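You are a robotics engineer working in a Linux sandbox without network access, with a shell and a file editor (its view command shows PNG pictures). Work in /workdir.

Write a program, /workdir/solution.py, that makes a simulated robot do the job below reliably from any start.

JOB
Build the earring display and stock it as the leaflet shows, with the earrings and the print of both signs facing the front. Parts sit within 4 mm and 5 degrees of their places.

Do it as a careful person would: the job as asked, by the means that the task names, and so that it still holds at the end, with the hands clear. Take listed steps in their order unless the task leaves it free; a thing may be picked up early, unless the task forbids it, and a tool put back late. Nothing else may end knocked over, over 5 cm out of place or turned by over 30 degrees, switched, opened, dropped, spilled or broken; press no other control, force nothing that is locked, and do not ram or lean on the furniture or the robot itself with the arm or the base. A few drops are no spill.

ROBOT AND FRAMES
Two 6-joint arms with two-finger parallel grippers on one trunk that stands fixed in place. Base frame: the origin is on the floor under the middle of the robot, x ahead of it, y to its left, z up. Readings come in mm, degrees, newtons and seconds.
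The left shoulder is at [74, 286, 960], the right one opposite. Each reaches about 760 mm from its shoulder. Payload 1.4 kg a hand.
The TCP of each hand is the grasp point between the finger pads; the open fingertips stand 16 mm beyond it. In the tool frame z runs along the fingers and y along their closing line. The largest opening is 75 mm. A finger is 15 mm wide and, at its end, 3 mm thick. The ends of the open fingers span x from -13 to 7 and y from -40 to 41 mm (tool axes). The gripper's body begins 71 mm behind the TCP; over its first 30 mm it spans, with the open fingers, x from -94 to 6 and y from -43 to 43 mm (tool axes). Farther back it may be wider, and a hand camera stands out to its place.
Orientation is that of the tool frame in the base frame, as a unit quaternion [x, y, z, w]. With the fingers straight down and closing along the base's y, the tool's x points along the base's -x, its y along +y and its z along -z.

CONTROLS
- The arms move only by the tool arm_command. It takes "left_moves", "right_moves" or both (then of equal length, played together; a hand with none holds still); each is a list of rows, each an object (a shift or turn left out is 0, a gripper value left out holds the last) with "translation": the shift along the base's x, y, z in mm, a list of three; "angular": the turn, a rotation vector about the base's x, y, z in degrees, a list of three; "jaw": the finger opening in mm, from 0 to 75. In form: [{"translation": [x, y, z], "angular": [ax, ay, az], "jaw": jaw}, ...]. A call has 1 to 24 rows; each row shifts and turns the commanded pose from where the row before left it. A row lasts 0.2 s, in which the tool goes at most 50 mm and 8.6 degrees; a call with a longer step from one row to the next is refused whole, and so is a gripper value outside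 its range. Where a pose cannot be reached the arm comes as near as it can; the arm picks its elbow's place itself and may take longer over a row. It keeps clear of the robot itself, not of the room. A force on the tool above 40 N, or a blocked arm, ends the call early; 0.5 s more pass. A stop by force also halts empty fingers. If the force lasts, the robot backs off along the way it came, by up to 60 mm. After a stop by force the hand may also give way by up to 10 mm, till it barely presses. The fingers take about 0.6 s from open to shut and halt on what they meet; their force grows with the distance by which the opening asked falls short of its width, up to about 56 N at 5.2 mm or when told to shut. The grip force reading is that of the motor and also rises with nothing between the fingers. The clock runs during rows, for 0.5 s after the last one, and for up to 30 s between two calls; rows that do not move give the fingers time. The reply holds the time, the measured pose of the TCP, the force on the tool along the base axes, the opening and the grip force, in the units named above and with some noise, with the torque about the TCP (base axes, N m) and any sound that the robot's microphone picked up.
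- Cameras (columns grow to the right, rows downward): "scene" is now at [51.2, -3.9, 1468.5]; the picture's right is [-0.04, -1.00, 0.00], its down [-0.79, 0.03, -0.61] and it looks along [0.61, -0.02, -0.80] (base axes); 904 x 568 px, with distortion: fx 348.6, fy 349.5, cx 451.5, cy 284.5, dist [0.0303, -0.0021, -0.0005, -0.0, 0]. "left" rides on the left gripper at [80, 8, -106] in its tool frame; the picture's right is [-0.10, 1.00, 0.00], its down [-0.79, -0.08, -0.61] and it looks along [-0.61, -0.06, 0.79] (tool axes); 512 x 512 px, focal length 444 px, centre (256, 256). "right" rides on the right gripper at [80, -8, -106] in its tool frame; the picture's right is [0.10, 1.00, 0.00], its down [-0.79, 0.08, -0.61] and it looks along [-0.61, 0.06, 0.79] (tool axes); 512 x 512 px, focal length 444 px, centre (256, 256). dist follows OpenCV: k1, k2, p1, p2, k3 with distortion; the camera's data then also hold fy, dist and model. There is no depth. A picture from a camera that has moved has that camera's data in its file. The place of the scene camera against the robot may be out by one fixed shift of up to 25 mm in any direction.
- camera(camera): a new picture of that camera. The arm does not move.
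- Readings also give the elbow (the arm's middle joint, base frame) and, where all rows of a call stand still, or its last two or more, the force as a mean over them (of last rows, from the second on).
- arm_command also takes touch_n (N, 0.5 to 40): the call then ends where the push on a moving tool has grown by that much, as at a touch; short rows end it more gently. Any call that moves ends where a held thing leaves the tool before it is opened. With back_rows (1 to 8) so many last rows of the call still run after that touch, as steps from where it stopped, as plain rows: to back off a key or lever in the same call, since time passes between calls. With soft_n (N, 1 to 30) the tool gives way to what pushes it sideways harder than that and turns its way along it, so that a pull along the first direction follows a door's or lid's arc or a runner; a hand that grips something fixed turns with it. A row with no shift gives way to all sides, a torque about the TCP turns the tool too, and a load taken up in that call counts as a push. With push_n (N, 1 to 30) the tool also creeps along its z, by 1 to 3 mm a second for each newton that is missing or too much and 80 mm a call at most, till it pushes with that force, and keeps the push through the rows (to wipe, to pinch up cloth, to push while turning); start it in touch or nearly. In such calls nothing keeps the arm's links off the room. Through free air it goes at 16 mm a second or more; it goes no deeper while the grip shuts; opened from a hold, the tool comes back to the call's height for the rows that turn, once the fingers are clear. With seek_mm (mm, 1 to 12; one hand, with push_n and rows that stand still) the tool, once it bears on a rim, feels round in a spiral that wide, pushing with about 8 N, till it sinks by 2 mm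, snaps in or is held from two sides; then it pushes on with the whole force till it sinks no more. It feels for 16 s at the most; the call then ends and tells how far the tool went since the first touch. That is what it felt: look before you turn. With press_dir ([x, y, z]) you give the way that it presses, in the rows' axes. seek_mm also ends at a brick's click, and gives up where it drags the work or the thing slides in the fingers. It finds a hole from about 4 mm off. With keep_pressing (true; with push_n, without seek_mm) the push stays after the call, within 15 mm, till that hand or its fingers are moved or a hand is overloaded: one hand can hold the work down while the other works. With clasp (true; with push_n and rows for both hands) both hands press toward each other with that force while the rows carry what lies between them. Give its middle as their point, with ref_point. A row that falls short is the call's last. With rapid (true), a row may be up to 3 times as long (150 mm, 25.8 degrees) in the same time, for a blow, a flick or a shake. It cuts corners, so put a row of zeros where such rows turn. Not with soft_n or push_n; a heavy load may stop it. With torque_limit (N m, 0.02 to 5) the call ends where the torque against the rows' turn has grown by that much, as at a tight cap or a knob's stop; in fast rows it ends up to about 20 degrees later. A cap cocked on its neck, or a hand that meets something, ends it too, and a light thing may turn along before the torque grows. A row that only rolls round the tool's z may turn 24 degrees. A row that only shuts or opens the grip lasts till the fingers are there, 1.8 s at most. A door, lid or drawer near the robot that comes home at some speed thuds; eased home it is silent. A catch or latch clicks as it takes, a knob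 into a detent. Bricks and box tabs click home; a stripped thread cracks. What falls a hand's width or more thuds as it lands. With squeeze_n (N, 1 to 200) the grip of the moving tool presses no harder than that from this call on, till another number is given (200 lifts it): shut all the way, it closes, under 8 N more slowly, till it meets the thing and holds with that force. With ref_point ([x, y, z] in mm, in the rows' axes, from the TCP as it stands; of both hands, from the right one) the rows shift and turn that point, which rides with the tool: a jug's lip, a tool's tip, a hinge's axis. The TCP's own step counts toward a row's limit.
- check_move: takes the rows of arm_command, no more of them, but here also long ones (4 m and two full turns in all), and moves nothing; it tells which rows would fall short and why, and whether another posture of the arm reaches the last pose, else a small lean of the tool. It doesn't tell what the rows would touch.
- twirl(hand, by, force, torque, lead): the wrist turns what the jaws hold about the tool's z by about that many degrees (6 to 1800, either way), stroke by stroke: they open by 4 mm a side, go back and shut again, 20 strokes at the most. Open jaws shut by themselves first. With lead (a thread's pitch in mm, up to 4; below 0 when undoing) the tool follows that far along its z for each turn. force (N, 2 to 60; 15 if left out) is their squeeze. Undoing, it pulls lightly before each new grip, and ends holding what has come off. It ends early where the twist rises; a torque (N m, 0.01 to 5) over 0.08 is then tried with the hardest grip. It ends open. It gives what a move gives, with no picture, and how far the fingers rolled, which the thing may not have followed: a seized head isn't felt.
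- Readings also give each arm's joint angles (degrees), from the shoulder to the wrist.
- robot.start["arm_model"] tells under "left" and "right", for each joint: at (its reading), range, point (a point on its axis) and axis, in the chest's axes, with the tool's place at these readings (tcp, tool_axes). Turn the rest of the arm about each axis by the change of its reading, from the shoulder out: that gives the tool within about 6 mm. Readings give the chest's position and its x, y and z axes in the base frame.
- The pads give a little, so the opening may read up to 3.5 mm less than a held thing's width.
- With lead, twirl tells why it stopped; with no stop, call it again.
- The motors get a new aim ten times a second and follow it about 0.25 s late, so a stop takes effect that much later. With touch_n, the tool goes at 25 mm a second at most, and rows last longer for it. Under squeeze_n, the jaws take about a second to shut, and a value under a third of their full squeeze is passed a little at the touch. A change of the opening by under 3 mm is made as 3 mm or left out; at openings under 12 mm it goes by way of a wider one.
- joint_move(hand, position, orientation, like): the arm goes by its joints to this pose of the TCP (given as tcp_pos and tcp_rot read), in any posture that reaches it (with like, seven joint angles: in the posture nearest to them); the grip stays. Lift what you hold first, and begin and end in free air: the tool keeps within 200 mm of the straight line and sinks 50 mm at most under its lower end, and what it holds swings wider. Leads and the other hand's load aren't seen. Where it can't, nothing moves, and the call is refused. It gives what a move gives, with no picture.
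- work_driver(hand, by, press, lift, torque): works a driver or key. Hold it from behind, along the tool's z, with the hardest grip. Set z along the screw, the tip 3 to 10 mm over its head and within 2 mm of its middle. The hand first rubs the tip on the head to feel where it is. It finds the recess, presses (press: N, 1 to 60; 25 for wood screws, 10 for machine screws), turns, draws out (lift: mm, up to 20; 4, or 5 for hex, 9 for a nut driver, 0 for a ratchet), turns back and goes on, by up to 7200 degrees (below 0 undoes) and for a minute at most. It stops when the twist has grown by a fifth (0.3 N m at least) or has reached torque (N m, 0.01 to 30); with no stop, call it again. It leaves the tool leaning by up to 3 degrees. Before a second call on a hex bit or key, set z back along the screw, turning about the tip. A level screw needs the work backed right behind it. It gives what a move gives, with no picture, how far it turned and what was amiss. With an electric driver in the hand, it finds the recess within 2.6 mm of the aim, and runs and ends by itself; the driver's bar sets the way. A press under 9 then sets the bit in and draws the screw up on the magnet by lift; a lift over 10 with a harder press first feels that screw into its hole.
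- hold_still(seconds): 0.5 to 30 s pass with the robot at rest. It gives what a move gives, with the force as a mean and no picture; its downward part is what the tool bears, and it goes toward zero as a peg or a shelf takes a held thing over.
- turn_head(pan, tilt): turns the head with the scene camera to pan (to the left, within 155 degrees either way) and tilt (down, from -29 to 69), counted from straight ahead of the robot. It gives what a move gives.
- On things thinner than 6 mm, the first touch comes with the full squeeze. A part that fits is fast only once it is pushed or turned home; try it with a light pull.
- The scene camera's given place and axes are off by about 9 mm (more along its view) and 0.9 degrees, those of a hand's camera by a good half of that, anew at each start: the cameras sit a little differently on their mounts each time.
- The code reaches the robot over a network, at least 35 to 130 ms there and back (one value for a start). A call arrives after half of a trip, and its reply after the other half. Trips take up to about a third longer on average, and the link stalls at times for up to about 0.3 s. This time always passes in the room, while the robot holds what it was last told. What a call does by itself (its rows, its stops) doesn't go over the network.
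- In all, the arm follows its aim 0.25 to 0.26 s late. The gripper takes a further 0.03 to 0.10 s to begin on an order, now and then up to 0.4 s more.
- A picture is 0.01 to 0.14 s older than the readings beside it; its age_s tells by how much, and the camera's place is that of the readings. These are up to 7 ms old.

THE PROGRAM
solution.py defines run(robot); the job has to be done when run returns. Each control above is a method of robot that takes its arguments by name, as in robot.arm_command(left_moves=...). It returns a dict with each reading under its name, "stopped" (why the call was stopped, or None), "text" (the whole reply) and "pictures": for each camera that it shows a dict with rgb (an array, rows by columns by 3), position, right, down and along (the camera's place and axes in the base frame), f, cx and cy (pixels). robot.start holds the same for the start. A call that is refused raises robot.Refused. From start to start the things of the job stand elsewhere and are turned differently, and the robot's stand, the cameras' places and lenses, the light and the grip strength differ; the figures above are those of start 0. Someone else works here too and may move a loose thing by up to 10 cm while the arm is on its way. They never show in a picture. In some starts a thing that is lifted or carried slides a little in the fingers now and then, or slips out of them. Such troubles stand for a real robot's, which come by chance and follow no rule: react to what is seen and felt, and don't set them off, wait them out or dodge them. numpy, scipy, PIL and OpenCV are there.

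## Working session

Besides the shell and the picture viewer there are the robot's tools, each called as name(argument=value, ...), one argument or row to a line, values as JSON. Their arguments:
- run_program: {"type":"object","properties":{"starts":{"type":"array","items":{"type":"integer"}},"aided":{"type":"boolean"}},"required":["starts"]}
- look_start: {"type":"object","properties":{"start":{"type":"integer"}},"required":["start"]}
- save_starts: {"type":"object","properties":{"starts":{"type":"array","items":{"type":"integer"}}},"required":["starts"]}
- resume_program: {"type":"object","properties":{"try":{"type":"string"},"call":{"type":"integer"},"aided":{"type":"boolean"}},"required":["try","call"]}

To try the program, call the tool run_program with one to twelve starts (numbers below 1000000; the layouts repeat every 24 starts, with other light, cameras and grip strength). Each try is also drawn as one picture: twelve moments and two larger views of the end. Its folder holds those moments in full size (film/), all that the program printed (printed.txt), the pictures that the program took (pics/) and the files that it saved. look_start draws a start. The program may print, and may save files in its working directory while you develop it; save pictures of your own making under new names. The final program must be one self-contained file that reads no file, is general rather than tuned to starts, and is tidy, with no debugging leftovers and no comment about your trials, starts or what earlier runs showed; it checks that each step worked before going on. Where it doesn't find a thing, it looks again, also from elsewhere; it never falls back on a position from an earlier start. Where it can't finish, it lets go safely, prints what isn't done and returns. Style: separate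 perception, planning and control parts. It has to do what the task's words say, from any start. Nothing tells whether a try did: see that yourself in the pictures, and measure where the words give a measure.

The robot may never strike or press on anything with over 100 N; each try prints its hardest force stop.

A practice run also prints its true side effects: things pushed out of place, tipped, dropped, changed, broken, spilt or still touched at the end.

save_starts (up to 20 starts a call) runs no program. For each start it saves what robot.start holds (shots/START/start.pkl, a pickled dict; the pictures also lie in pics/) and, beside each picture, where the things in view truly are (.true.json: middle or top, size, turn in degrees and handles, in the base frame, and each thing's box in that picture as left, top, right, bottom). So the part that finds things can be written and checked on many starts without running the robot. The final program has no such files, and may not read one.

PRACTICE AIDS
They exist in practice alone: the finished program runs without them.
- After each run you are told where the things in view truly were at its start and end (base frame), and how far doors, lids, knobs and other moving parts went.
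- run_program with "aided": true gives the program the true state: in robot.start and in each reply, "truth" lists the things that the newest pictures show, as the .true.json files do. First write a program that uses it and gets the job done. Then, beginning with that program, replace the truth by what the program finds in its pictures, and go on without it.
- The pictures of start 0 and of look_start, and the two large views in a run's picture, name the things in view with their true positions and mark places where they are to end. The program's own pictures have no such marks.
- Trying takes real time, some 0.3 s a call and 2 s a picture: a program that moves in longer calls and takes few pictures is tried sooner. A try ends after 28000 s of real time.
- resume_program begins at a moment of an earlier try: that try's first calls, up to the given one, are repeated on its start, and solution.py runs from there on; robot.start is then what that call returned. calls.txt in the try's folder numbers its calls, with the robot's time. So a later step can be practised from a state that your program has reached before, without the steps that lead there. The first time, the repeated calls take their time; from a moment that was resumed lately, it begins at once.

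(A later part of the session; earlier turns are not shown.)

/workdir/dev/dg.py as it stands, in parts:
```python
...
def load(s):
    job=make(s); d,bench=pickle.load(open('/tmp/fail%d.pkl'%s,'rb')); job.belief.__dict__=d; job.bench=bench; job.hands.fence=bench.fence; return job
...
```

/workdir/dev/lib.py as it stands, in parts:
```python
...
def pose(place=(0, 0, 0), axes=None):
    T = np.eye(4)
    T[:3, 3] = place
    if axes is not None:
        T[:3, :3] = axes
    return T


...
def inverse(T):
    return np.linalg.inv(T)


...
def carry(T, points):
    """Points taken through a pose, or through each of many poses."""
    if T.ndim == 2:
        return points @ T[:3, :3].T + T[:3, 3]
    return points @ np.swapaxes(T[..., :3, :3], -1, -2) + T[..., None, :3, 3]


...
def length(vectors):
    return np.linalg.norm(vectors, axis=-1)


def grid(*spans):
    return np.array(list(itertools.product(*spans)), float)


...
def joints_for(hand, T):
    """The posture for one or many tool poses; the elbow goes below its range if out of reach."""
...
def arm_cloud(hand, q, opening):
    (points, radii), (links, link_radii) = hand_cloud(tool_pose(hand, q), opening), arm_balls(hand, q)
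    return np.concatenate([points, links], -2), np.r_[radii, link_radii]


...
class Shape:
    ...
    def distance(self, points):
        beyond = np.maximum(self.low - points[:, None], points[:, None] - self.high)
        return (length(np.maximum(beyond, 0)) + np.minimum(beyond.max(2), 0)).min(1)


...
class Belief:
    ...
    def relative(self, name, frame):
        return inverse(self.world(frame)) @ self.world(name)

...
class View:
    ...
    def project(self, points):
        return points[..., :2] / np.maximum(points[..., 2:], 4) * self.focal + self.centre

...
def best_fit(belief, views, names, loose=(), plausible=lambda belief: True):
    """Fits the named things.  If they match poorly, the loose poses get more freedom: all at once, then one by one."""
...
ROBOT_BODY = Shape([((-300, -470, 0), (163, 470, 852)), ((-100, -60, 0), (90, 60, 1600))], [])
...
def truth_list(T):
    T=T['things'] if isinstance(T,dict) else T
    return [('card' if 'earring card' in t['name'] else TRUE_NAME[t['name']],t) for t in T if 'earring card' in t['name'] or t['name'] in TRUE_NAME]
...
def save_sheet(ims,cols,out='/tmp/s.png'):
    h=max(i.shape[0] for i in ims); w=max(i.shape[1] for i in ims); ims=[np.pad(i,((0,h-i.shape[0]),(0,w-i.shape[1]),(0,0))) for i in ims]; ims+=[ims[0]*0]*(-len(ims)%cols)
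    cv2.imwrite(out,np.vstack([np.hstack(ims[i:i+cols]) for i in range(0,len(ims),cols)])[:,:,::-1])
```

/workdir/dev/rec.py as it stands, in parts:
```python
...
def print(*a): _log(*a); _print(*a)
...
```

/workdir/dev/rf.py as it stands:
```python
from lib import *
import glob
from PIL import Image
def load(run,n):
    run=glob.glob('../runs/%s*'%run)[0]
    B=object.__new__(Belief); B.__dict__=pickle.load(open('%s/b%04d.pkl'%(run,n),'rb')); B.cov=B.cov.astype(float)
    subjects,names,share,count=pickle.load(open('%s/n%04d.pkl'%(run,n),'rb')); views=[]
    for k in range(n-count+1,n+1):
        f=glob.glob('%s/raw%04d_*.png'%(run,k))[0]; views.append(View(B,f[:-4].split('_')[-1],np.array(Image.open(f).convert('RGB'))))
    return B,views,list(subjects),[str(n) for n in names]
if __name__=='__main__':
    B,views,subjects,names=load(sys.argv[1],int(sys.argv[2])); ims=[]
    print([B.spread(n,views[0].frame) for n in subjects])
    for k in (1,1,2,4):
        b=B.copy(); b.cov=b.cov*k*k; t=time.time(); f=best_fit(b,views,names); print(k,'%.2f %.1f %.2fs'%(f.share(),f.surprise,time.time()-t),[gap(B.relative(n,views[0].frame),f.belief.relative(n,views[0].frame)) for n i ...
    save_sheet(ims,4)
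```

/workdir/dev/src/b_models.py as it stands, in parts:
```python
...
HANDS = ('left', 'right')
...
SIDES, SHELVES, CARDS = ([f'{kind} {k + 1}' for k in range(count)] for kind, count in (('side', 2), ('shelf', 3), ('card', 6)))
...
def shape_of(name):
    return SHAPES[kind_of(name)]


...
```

```bash
cd /workdir/dev; for s in 2 5; do sed -E 's/ +/ /g' ../runs/026_start$s/say.txt | grep -v -E "^ ?search" | cut -c1-140 | tail -n +3; echo; done
```

```text
Setback: the right camera does not find the base.
33 calibrated right [-0.1,-0.,-1.,-1.2,-0.7,0.4] [-1.1,2.3,-5.3,-0.4,-0.2,-0.1]
35 WORKPLACE [647.6,59.5,106.8] [430.,35.,270.] 71
35 PARK shelf 1 [479.2,73.3,91.2] [520.,340.,-90.] left 2.06
45 closed 35.30 59.70 [0.,0.8,-1.3,-0.,-0.3,-0.1]
48 held 35.30 [-0.6,-0.1,-0.6,0.,-0.3,-0.]
56 RIM left 31 71 [101.8,-2.2,28.1] [0.,-0.5,-0.9]
68 rim [-4.9,-1.9,-7.2,0.3,-0.7,-0.1]
78 rim [-0.9,-0.,-2.6,-0.,-0.1,-0.1]
82 slide [-39.9,1.,2.7] lag [-13.6,2.6,1.4] F 16.00 slip [-0.1,2.5,-1.2] 26.50
85 slide [-37.,2.9,3.3] lag [-5.8,2.,2.] F 19.44 slip [-0.4,0.7,-3.5] 26.50
88 slide [-36.9,2.3,4.6] lag [-2.4,1.3,3.5] F 20.95 slip [-0.1,2.9,-5.1] 26.50
91 slide [-41.3,1.7,6.7] lag [-0.4,1.3,4.1] F 21.00 slip [0.3,3.5,-4.5] 26.50
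94 slide [-1.3,1.8,43.8] lag [1.,-0.5,9.] F 21.00 slip [0.1,1.2,-3.3] 26.60
97 slide [0.2,-0.,40.8] lag [1.1,0.9,12.8] F 21.00 slip [0.1,1.4,-1.7] 26.80
100 slide [0.5,1.2,36.6] lag [0.5,1.7,13.2] F 21.00 slip [0.,1.7,-0.8] 26.60
103 slide [0.3,1.8,21.1] lag [0.1,1.5,12.] F 21.00 slip [0.,-0.4,-0.7] 26.60
106 slide [0.1,1.5,12.] lag [0.1,1.5,9.7] F 21.00 slip [-0.,-0.4,-0.8] 26.60
109 slide [0.1,1.5,9.7] lag [0.3,2.,9.9] F 21.00 slip [0.,-0.4,-0.9] 26.60
112 slide [0.3,2.,9.9] lag [0.2,1.7,9.7] F 21.00 slip [0.,-0.4,-0.9] 26.60
115 slide [0.2,1.7,9.7] lag [-0.1,0.6,9.1] F 21.00 slip [-0.,-0.5,-0.7] 26.50
118 slide [-0.1,0.6,9.1] lag [0.3,1.1,8.3] F 21.00 slip [-0.,-0.1,-0.7] 26.50
121 slide [0.3,1.1,8.3] lag [1.3,1.8,7.5] F 21.00 slip [-0.3,-0.7,-1.2] 26.50
123 RIM left 41 41 [101.8,60.2,27.7] [-0.,0.6,-0.8]
127 look 0.24 s4.8 base=0.24/41 BAD
Setback: the base is not where it was.
131 WORKPLACE [588.4,32.8,153.4] [430.,35.,270.] 50
131 RIM left 50 50 [101.8,60.2,27.7] [-0.,0.6,-0.8]
140 rim [-1.1,-2.,2.,0.2,0.1,0.1]
144 slide [-36.,13.,8.2] lag [-7.4,2.3,0.3] F 16.00 slip [-0.3,0.5,-0.5] 26.60
147 slide [-35.6,12.9,7.] lag [-4.2,1.5,-0.1] F 17.91 slip [0.1,0.4,-1.5] 26.60
150 slide [-8.6,1.4,31.1] lag [-1.7,0.6,13.] F 18.99 slip [-0.,2.2,-0.6] 27.00
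153 slide [-5.,0.6,36.3] lag [3.1,-3.3,16.4] F 21.00 slip [-0.3,5.2,3.2] 27.40
Setback: stopped in row 9 (left hand): the held thing left the tool; the commanded pose is now the measured one.
159 WORKPLACE [514.1,60.1,176.9] [430.,35.,270.] 35
159 RIM left 35 35 [101.8,60.2,27.7] [-0.,0.6,-0.8]
170 rim [2.1,-1.,1.7,-0.2,0.4,-0.1]
174 slide [-4.7,3.7,39.5] lag [-0.1,3.2,18.8] F 16.00 slip [-0.5,2.7,-0.2] 27.50
177 slide [-1.5,3.,42.2] lag [-4.2,-0.7,9.5] F 20.72 slip [0.2,1.6,0.1] 26.80
180 slide [-6.1,-0.8,40.8] lag [-7.7,-0.7,15.2] F 21.00 slip [-0.,3.2,0.8] 27.00
183 slide [-9.1,-0.9,38.6] lag [-9.,-1.,18.3] F 21.00 slip [0.,3.,1.8] 27.20
186 slide [-10.4,-1.1,41.7] lag [-6.3,4.,16.7] F 21.00 slip [0.2,-0.,4.5] 26.50
Setback: stopped in row 7 (left hand): the held thing left the tool; the commanded pose is now the measured one.
193 WORKPLACE [511.9,55.3,-128.5] [430.,35.,-90.] 19
193 RIM left 19 19 [-101.8,-43.8,27.7] [-0.,0.6,-0.8]
205 rim [0.3,0.2,0.2,0.,-0.1,0.5]
209 slide [-13.5,-2.8,33.] lag [2.2,-0.5,6.2] F 16.00 slip [0.5,-0.3,-1.2] 26.50
212 slide [-14.2,-5.8,31.] lag [0.9,-0.5,3.7] F 17.24 slip [0.1,-0.8,-2.2] 26.50
215 slide [-22.8,-7.9,34.5] lag [2.8,4.2,2.9] F 18.00 slip [0.2,-0.7,-3.2] 26.50
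Setback: a pose is out of reach.
The display is not finished: a pose is out of reach.
end t=354

22 WORKPLACE [607.2,70.,179.8] [400.,50.,270.] 54
22 PARK shelf 1 [443.,158.8,91.1] [450.,355.,-90.] left 1.92
32 closed 35.20 54.20 [0.5,0.4,0.5,0.1,0.1,0.1]
35 held 35.20 [1.,-0.,0.2,-0.,0.3,0.1]
43 PARK shelf 2 [356.9,10.4,78.6] [360.,-245.,-90.] right 2.07
55 closed 35.20 53.70 [2.6,0.7,-0.2,-0.5,0.2,0.3]
58 held 35.20 [1.5,-0.,1.,-0.,0.9,0.2]
66 RIM left 54 54 [101.8,60.2,27.7] [-0.,0.6,-0.8]
76 rim [-1.2,-0.3,-0.5,-0.1,0.2,0.2]
80 slide [-37.1,-5.7,0.9] lag [-2.6,2.4,-2.] F 16.00 slip [-0.,-0.1,-1.4] 26.40
83 slide [-41.8,-0.6,-0.3] lag [-3.9,2.,-1.6] F 16.55 slip [0.1,0.7,-1.7] 26.40
86 slide [-43.,-1.1,0.] lag [-0.6,2.,-2.1] F 17.51 slip [0.,0.5,-2.1] 26.40
89 slide [-31.1,-0.8,7.] lag [1.5,2.,2.6] F 17.64 slip [0.,0.5,-2.9] 26.40
92 slide [5.2,0.5,41.7] lag [1.5,-1.,13.7] F 17.40 slip [-0.,2.,-3.7] 26.80
95 slide [3.7,-1.9,37.2] lag [-0.8,-2.8,10.6] F 20.86 slip [0.,-0.5,-4.2] 26.60
98 slide [2.2,-4.,41.9] lag [-0.6,-3.,14.3] F 21.00 slip [-0.1,1.,-4.4] 26.80
101 slide [1.6,-3.9,37.8] lag [-2.2,-4.6,12.2] F 21.00 slip [0.,0.5,-4.5] 26.80
104 slide [0.,-5.5,35.7] lag [-2.,-3.7,11.9] F 21.00 slip [0.1,-0.4,-4.4] 26.60
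107 slide [0.2,-4.6,35.4] lag [-1.5,-2.8,11.5] F 21.00 slip [-0.,-0.3,-4.4] 26.80
110 slide [-15.3,-3.7,29.3] lag [-6.9,1.2,13.8] F 21.00 slip [0.1,-0.3,-3.4] 26.80
113 slide [-14.5,1.,14.9] lag [-4.5,2.1,8.5] F 21.00 slip [-0.,-1.1,-3.7] 26.40
116 slide [-35.,1.6,12.8] lag [-3.6,4.1,8.9] F 21.00 slip [0.1,5.5,-2.7] 26.60
119 slide [-26.5,3.7,12.1] lag [2.9,2.9,8.6] F 21.00 slip [0.,13.,-2.6] 26.40
122 slide [2.9,2.9,8.6] lag [0.2,-1.8,-3.9] F 21.00 slip [-0.,2.1,-3.2] 26.60
124 INSTALL side 2 left 2.29 1 [0.,15.4,70.3] [-0.,0.6,-0.8]
132 closed 5.50 54.20 [-0.6,-0.6,1.,0.2,-0.2,0.1]
135 held 5.50 [-12.5,-0.,-7.,-0.1,0.5,-0.1]
140 high [-34.,-1.5,33.3] [-32.9,-1.8,51.1] [0.6,7.1,0.1] lean []
143 hover [-7.5,2.4,17.4] [-6.3,2.2,36.5] [0.,7.6,0.1] lean []
146 land [-6.1,1.3,12.3] [-5.,1.4,30.] [0.3,7.1,-0.1] lean []
149 sweep [-16.2,0.,0.7] [-14.5,0.6,22.9] [0.4,8.9,-0.3] lean []
152 sink [-10.8,-0.1,0.8] [-9.3,0.8,21.6] [0.2,8.3,-0.4] lean []
155 level [-0.1,0.,1.1] [-0.1,-0.4,1.1] [-0.,-0.,0.2] lean []
160 DONE [-0.4,-0.2,1.] [-0.4,0.3,0.4] [2.7,-0.2,-0.2] 2.66 T[444,-35,856]/-89/3
160 INSTALL side 1 left 2.10 1 [0.,15.4,70.3] [-0.,0.6,-0.8]
171 closed 5.50 54.00 [-1.1,-1.2,-1.2,0.2,-0.,-0.]
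174 held 5.50 [-0.,0.1,-4.5,0.4,0.6,0.1]
178 high [-16.7,2.2,36.6] [-15.4,1.9,56.2] [0.4,7.8,0.1] lean [2.8]
181 hover [-9.1,-0.7,18.6] [-7.9,0.1,37.3] [0.1,7.5,-0.3] lean [2.7]
184 land [-7.5,-0.9,12.5] [-6.4,-0.5,30.8] [-0.1,7.3,-0.1] lean [2.7]
187 sweep [-7.7,0.8,10.7] [-6.7,1.5,27.6] [-0.1,6.8,-0.3] lean [2.6]
190 sweep [-18.5,-0.1,1.] [-16.6,0.1,24.2] [0.2,9.3,-0.1] lean [2.6]
193 sink [-12.2,-0.3,1.] [-10.7,-0.2,21.7] [0.3,8.2,-0.] lean [2.6]
196 level [0.3,-0.7,0.7] [0.3,-0.4,1.5] [-0.1,0.3,-0.1] lean [2.5]
201 DONE [0.3,-0.3,0.7] [0.3,-0.1,0.3] [0.,-0.2,-0.1] 1.11 T[441,140,855]/-89/0
201 INSTALL shelf 1 left 3.68 -1 [-2.1,0.,17.7] [0.1,0.,-1.]
212 closed 35.20 54.00 [1.,-0.5,0.3,-0.,0.2,0.4]
215 held 36.10 [-1.2,-0.,-12.2,-0.2,0.2,0.2]
Setback: stopped in row 1 (left hand): the held thing left the tool; the commanded pose is now the measured one.
225 look 0.57 s4.4 shelf 1=0.10/163 side 1=0.82/45 side 2=0.74/162 BAD
225 high [-2.1,2.,27.5] [-4.2,3.7,47.2] [-2.8,-6.7,0.4] lean [0.,2.2]
Setback: the shelf 1 is not seen over its place.
236 look 0.54 s3.3 shelf 1=0.14/157 side 1=0.82/23 side 2=0.68/135 BAD
236 high [0.9,-0.2,26.8] [-1.3,0.8,47.1] [-3.3,-6.8,0.1] lean [-0.,2.2]
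Setback: the shelf 1 is not seen over its place.
247 look 0.57 s3.8 shelf 1=0.10/164 side 1=0.81/64 side 2=0.71/172 BAD
247 high [-4.5,-3.2,26.6] [-6.5,-2.5,44.7] [-4.1,-6.1,-0.] lean [-0.,2.2]
Setback: the shelf 1 is not seen over its place.
The display is not finished: the shelf 1 is not seen over its place.
end t=390
```

View /workdir/runs/026_start2/film.png

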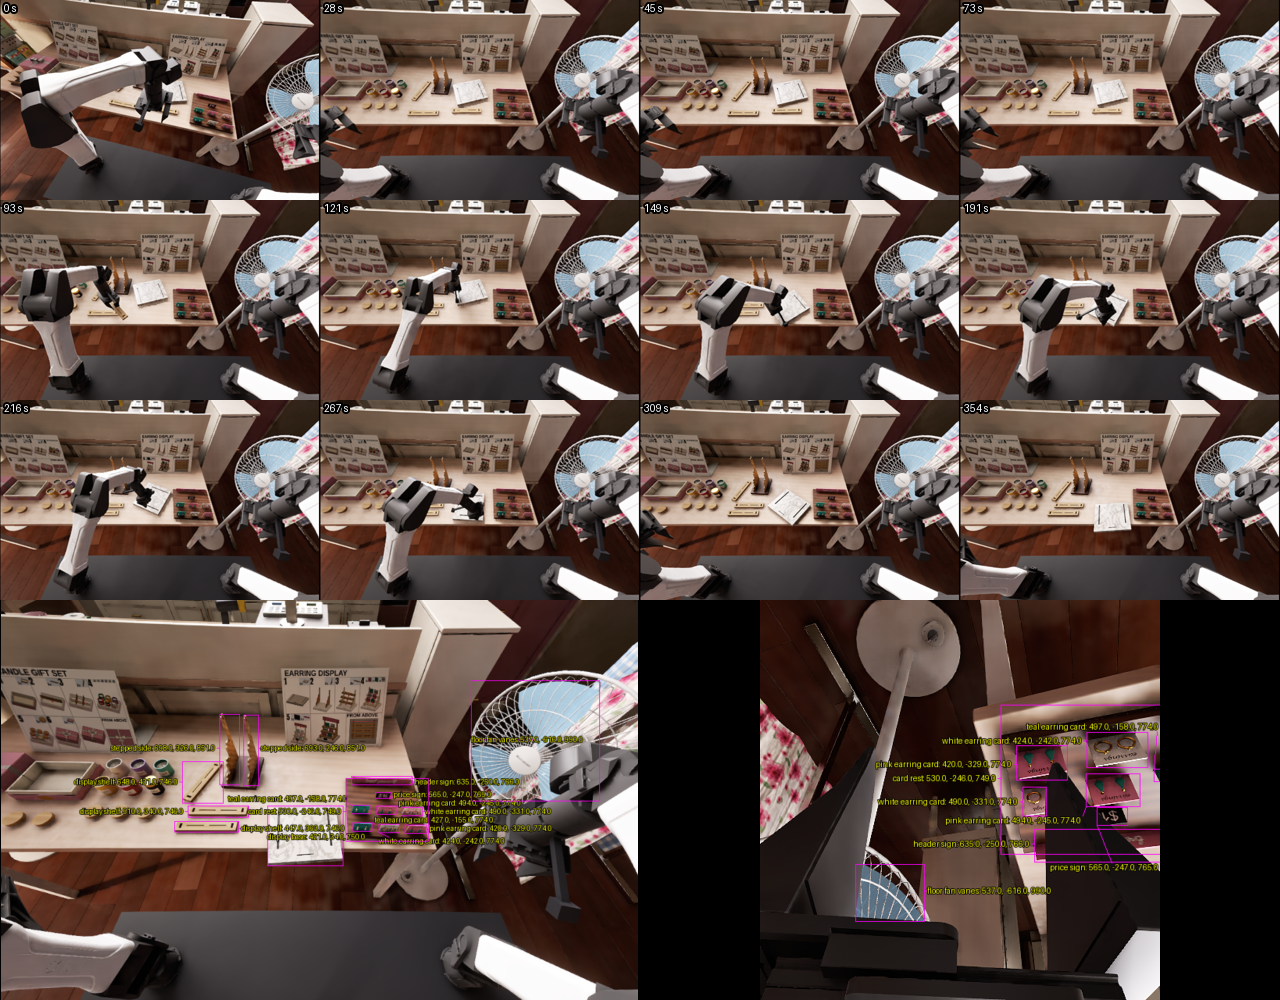

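```bash
cd /workdir/dev; cat > c2.py <<'E'
from lib import *
import glob
run=glob.glob('../runs/%s*'%sys.argv[1])[0]; h=sys.argv[2]; kinds=sys.argv[3].split(',')
L=pickle.load(open(run+'/log.pkl','rb'))
for a,b in zip(sys.argv[4::2],sys.argv[5::2]):
  for n,name,kw,r in L:
    if int(a)<=n<=int(b):
        if name=='arm_command' and h+'_moves' in kw: print(n,r['time'],len(kw[h+'_moves']),r[h+'_tcp_pos'],'F',r[h+'_force'],r[h+'_opening'],r[h+'_gripper_force'],(r['stopped'] or '')[:30],[l for l in r['text'].split('\n') if 'sound' in l or 'heard' in l])
        elif name=='camera' and r.get('truth'): print(n,kw['camera'],[([int(v) for v in t['centre']],t['yaw'],t['tilt']) for k,t in truth_list(r['truth']) if k in kinds])
E
python3 c2.py 026_start5 left side 131 143 170 178; python3 c2.py 026_start5 left shelf 211 222
```

```text
131 left [([606, 314, 851], -75.0, 0), ([626, 237, 851], -75.0, 0)]
132 201.9 1 [642.6, 241.5, 818.2] F [-4.0, 0.2, 0.4] 5.5 54.2  []
133 202.6 1 [642.6, 240.3, 818.6] F [-1.2, 0.2, -0.6] 5.5 54.3  []
134 204.4 6 [641.1, 240.8, 844.9] F [-1.2, -0.3, -2.7] 5.5 54.0  []
135 left [([606, 314, 851], -76.0, 0), ([620, 236, 863], -76.0, 0)]
136 208.6 17 [441.7, -36.2, 875.3] F [1.4, -1.1, 1.8] 5.5 53.7  []
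139 left [([606, 314, 851], -76.0, 0), ([425, -33, 896], -89.0, 7)]
140 right [([606, 314, 851], -76.0, 0), ([425, -33, 896], -89.0, 7)]
141 218.1 8 [469.1, -30.4, 859.3] F [-3.8, 3.6, -1.4] 5.5 54.1  []
142 left [([606, 314, 851], -76.0, 0), ([452, -28, 881], -89.0, 8)]
143 right [([606, 314, 851], -76.0, 0), ([452, -28, 881], -89.0, 8)]
170 left [([606, 314, 851], -76.0, 0), ([444, -35, 856], -89.0, 3)]
171 245.3 1 [620.2, 318.9, 820.1] F [-9.8, -1.6, 1.6] 5.5 54.0  []
172 246.0 1 [620.3, 317.4, 821.1] F [3.1, 0.4, -2.1] 5.5 54.4  []
173 247.8 6 [617.8, 318.2, 844.9] F [0.2, 0.3, -2.3] 5.5 54.4  []
174 left [([604, 313, 875], -76.0, 1), ([444, -35, 856], -89.0, 3)]
175 251.6 15 [448.0, 137.6, 867.4] F [3.6, -1.0, -0.5] 5.5 53.6  []
177 left [([440, 141, 901], -89.0, 8), ([444, -35, 856], -89.0, 3)]
178 right [([440, 141, 901], -89.0, 8), ([444, -35, 856], -89.0, 3)]
211 left [([372, 290, 746], -91.0, 0), ([454, 349, 746], 90.0, 0), ([358, -246, 746], -91.0, 0)]
212 290.7 1 [455.5, 346.3, 758.6] F [-1.1, -0.4, 0.0] 35.2 54.0  []
213 291.4 1 [455.6, 347.2, 758.2] F [1.8, 0.4, -0.7] 35.2 54.8  []
214 293.4 7 [453.7, 347.1, 785.9] F [0.8, 0.7, -2.1] 36.1 0.6  []
215 left [([372, 290, 746], -91.0, 0), ([453, 348, 750], 89.0, 15), ([358, -246, 746], -91.0, 0)]
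217 299.5 20 [203.7, 482.9, 992.1] F [0.0, 0.8, 2.2] 0.0 40.2  []
220 scene [([372, 290, 746], -91.0, 0), ([448, 349, 746], 89.0, 0), ([358, -246, 746], -91.0, 0)]
221 311.3 24 [384.4, 144.0, 939.5] F [-2.5, 0.5, 0.1] 0.0 39.8  []
222 313.7 9 [393.1, 57.2, 848.3] F [-0.2, -0.6, 1.6] 0.0 39.7  []
```

```bash
cd /workdir/dev; head -12 ../runs/026_start2/say.txt | cut -c1-200; python3 - <<'E'
import pickle,cv2,numpy as np,glob
L=pickle.load(open('/workdir/runs/026_start2/log.pkl','rb'))
for n,name,kw,r in L:
    if 'out of reach' in r.get('text',''): print(n,[l for l in r['text'].split('\n') if 'reach' in l or 'short' in l], r['left_tcp_pos'], len(kw['left_moves']))
f=sorted(glob.glob('/workdir/runs/026_start2/fit*.jpg')); print([x[-8:-4] for x in f[:4]])
cv2.imwrite('/tmp/s.png',np.hstack([cv2.imread(f[1]),cv2.imread('/workdir/runs/026_start2/fit0127.jpg')]))
E
```

```text
   search card rest 0.75 [ 532. -235.  -92.]
   search side rest 0.71 [699. 304. -93.]
   search base 0.75 [639.  76. 107.]
   search shelf 1 0.75 [471.  89.  92.]
   search shelf 2 0.74 [649. 448. 160.]
   search shelf 3 0.71 [448. 379.  91.]
12 calibrated left [0.3,-0.5,-0.7,-1.7,0.1,1.4] [0.7,-4.7,-3.6,0.,-0.2,-0.6]
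21   look 0.63 s7.5 card rest=0.48/23 side rest=0.61/42 base=0.70/148 shelf 1=0.02/11 shelf 2=0.00/0 shelf 3=0.00/0 BAD
Setback: the right camera does not find the base.
33 calibrated right [-0.1,-0.,-1.,-1.2,-0.7,0.4] [-1.1,2.3,-5.3,-0.4,-0.2,-0.1]
35 WORKPLACE [647.6,59.5,106.8] [430.,35.,270.] 71
35 PARK shelf 1 [479.2,73.3,91.2] [520.,340.,-90.] left 2.06
216 ["left hand out of reach, approached as far as the arm can: row 8 (row 8: the arm would meet the robot's body; short by 5.0 mm and 0.0 degrees)"] [386.6, 141.9, 755.6] 15
218 ["left hand out of reach, approached as far as the arm can: row 1 (row 1: the arm would meet the robot's body; short by 18.0 mm and 5.0 degrees)"] [378.1, 140.1, 757.2] 6
['0012', '0021', '0033', '0038']
```

View /tmp/s.png

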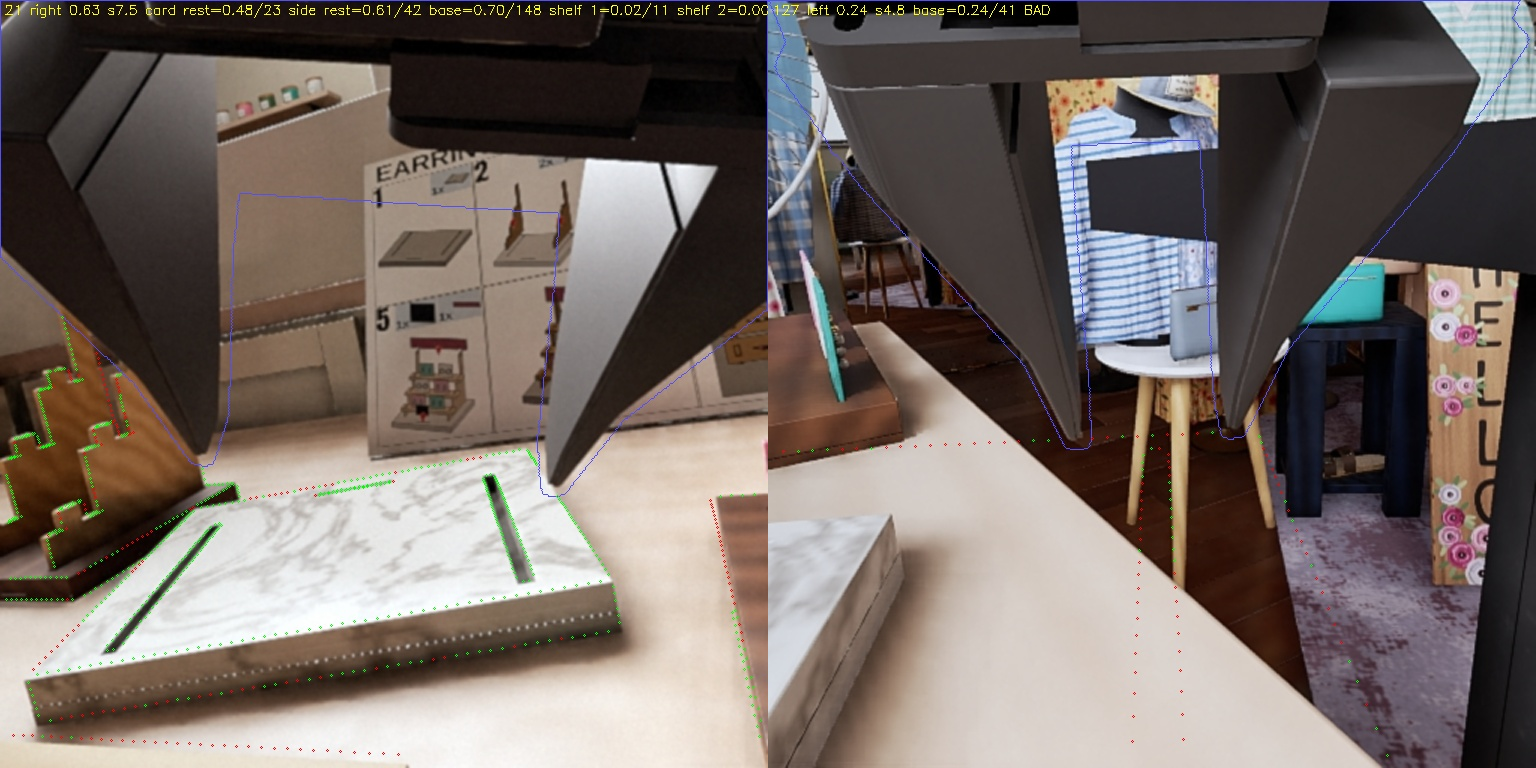

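```bash
cd /workdir/dev; cat k4.py | head -30; cat > c3.py <<'E'
from lib import *
import glob
run=glob.glob('../runs/%s*'%sys.argv[1])[0]; h=sys.argv[2]; N=int(sys.argv[3])
L=pickle.load(open(run+'/log.pkl','rb')); cmd=None
P=lambda r:pose(r[h+'_tcp_pos'],Rotation.from_quat(r[h+'_tcp_rot']).as_matrix())
for n,name,kw,r in L:
    if name!='arm_command': continue
    if cmd is not None:
      for i,row in enumerate(kw.get(h+'_moves',[])):
        cmd=pose(cmd[:3,3]+row.get('translation',(0,0,0)),Rotation.from_rotvec(row.get('angular',(0,0,0)),degrees=True).as_matrix()@cmd[:3,:3])
        if n==N:
            q=joints_for(h,cmd); p,rad=arm_cloud(h,q[None],30); d=(ROBOT_BODY.distance(p[0])-rad)[:-4]; print(i+1,cmd[:3,3],q,'%.1f'%d.min(),d.argmin()-len(d),p[0][d.argmin()],rad[d.argmin()])
    if r['stopped'] and h+'_moves' in kw: cmd=P(r)
E
python3 c3.py 026_start2 left 216
```

```text
import pickle
def run(robot):
    rig=Rig(robot); rig.park_both(); out=[]
    def rows(hand,Ts):
        c=rig.arms[hand].command; R=[]
        for T in Ts:
            R.append({'translation':(T[:3,3]-c[:3,3]).tolist(),'angular':Rotation.from_matrix(T[:3,:3]@c[:3,:3].T).as_rotvec(degrees=True).tolist()}); c=T
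        return R
    for hand,y,z,tilt,yaw in [('left',40,z,t,0) for z in (760,800,850,900,940) for t in (0,20,40)]+[('left',y,775,20,0) for y in (-60,150,300,420,520)]+[('left',100,775,10,w) for w in (-90,-60,-30,30,60)]+[('right',-y,775,20,0) for y in (40,300)]+[('left',0,z,0,0) for z in (1000,1100,1200)]:
        A=(turn(Z,yaw)@turn(Y,180-tilt))[:3,:3]
        Ts=[pose((420,y,max(z,900)),A),pose((420,y,z),A)]+[pose((x,y,z),A) for x in range(400,90,-15)]
        try: r=robot.check_move(**{hand+'_moves':rows(hand,Ts)})
        except robot.Refused as e: print('refused',e); continue
        t=r['text']; out.append((hand,Ts,t)); print(hand,y,z,tilt,yaw,t[:200].replace('\n',' '))
    pickle.dump(out,open('body.pkl','wb'))
1 [382.62 139.1  754.05] [-29.23  28.05 130.24  -4.54  11.46 -21.62] 61.9 -9 [249.94 150.31 814.92] 25.0
2 [356.64 139.73 745.14] [-30.44  28.24 131.31  -1.21   9.18 -19.38] 42.8 -9 [230.78 158.6  817.51] 25.0
3 [329.35 143.15 736.53] [-31.08  28.57 132.7    1.81   6.19 -17.6 ] 24.2 -9 [212.18 168.16 820.67] 25.0
4 [302.06 146.57 727.92] [-31.92  29.49 133.9    4.5    3.34 -15.79] 7.0 -9 [194.99 177.06 823.  ] 25.0
5 [296.24 147.42 726.98] [-32.37  28.89 135.56   3.26   3.63 -17.1 ] 0.3 -9 [188.33 176.48 821.56] 25.0
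6 [291.36 148.32 727.31] [-32.84  28.29 136.6    2.95   3.93 -17.72] -4.7 -9 [183.34 176.7  821.97] 25.0
7 [286.5  149.21 727.65] [-33.32  27.7  137.63   2.66   4.22 -18.35] -9.6 -9 [178.38 176.92 822.39] 25.0
8 [281.66 150.11 728.  ] [-33.82  27.11 138.64   2.38   4.52 -18.99] -14.6 -9 [173.44 177.14 822.81] 25.0
9 [276.86 151.   728.35] [-34.33  26.52 139.64   2.12   4.82 -19.65] -19.5 -9 [168.53 177.35 823.23] 25.0
10 [272.08 151.89 728.71] [-34.85  25.93 140.62   1.89   5.13 -20.32] -24.4 -9 [163.64 177.56 823.66] 25.0
11 [272.08 151.89 728.71] [-34.85  25.93 140.62   1.89   5.13 -20.32] -24.4 -9 [163.64 177.56 823.66] 25.0
12 [298.57 148.3  738.79] [-33.79  24.34 139.67  -0.35   7.95 -22.13] -7.7 -9 [180.28 168.46 822.66] 25.0
13 [325.06 144.71 748.87] [-32.96  23.42 138.51  -2.98  10.92 -23.97] 10.4 -9 [198.36 158.63 820.88] 25.0
14 [351.56 141.12 758.94] [-32.35  23.15 137.13  -5.98  14.04 -25.8 ] 30.0 -9 [218.   148.13 818.49] 25.0
15 [378.05 137.53 769.02] [-31.9   23.5  135.49  -9.28  17.34 -27.55] 51.3 -9 [239.27 137.07 815.64] 25.0
```

```bash
cd /workdir/dev; cat > fc.py <<'E'
from rf import *
def patch(B,v,name,way,k=3):
    w,t,h=shape_of(name).size; G=grid(np.arange(h,0,-1/k),np.arange(-w/2,w/2,1/k)); P=np.c_[G[:,1],np.full(len(G),way*t/2),G[:,0]]
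    px=v.project(carry(B.relative(name,v.frame),P)).reshape(-1,len(np.arange(-w/2,w/2,1/k)),2); return cv2.remap(v.image,px.astype(np.float32),None,cv2.INTER_LINEAR)
best={}
for run in ('025',):
  for f in sorted(glob.glob('../runs/%s*/n*.pkl'%run)):
    n=int(f[-8:-4]); d=pickle.load(open(f.replace('/n','/b'),'rb')); B=object.__new__(Belief); B.__dict__=d; subj,_,_,count=pickle.load(open(f,'rb'))
    cams=[glob.glob('%s/raw%04d_*.png'%(os.path.dirname(f),k))[0][:-4].split('_')[-1] for k in range(n-count+1,n+1)]
    for name in CARDS+['price','header']:
        for c in cams:
            T=B.relative(name,c+' camera'); e=inverse(T)[:3,3]-shape_of(name).middle; p=carry(T,shape_of(name).middle)
            if p[2]<50 or abs(p[0]/p[2])>.4 or not -.45<p[1]/p[2]<.1: continue
            for way in (-1,1):
                if way==-1 and B.parent[name] not in HANDS: continue
                s=way*e[1]/length(e)**2
                if s>best.get((name,way),(0,))[0]: best[name,way]=(s,run,n,c)
ims=[]
for (name,way),(s,run,n,c) in sorted(best.items(),key=lambda a:a[0][::-1]):
    B,views,subj,names=load(run,n); f=best_fit(B,views,names,subj); print(name,way,n,c,'%.1f'%(1000*s)); ims.append(patch(f.belief,[v for v in views if v.camera==c][0],name,way,3 if name!='header' else 1).clip(0,255).astype(np.uint8))
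save_sheet(ims,8)
E
python3 fc.py
```

```text
card 1 -1 387 left 1.5
card 2 -1 357 left 1.5
card 3 -1 458 left 1.1
card 4 -1 698 left 2.2
card 5 -1 751 left 1.2
card 6 -1 579 left 3.1
header -1 871 left 3.2
price -1 815 left 0.9
card 1 1 965 right 0.8
card 2 1 322 left 0.4
card 3 1 1353 right 1.2
card 4 1 1127 right 1.4
card 5 1 1009 right 1.3
card 6 1 889 right 1.5
header 1 986 right 0.2
price 1 1258 right 1.3
```

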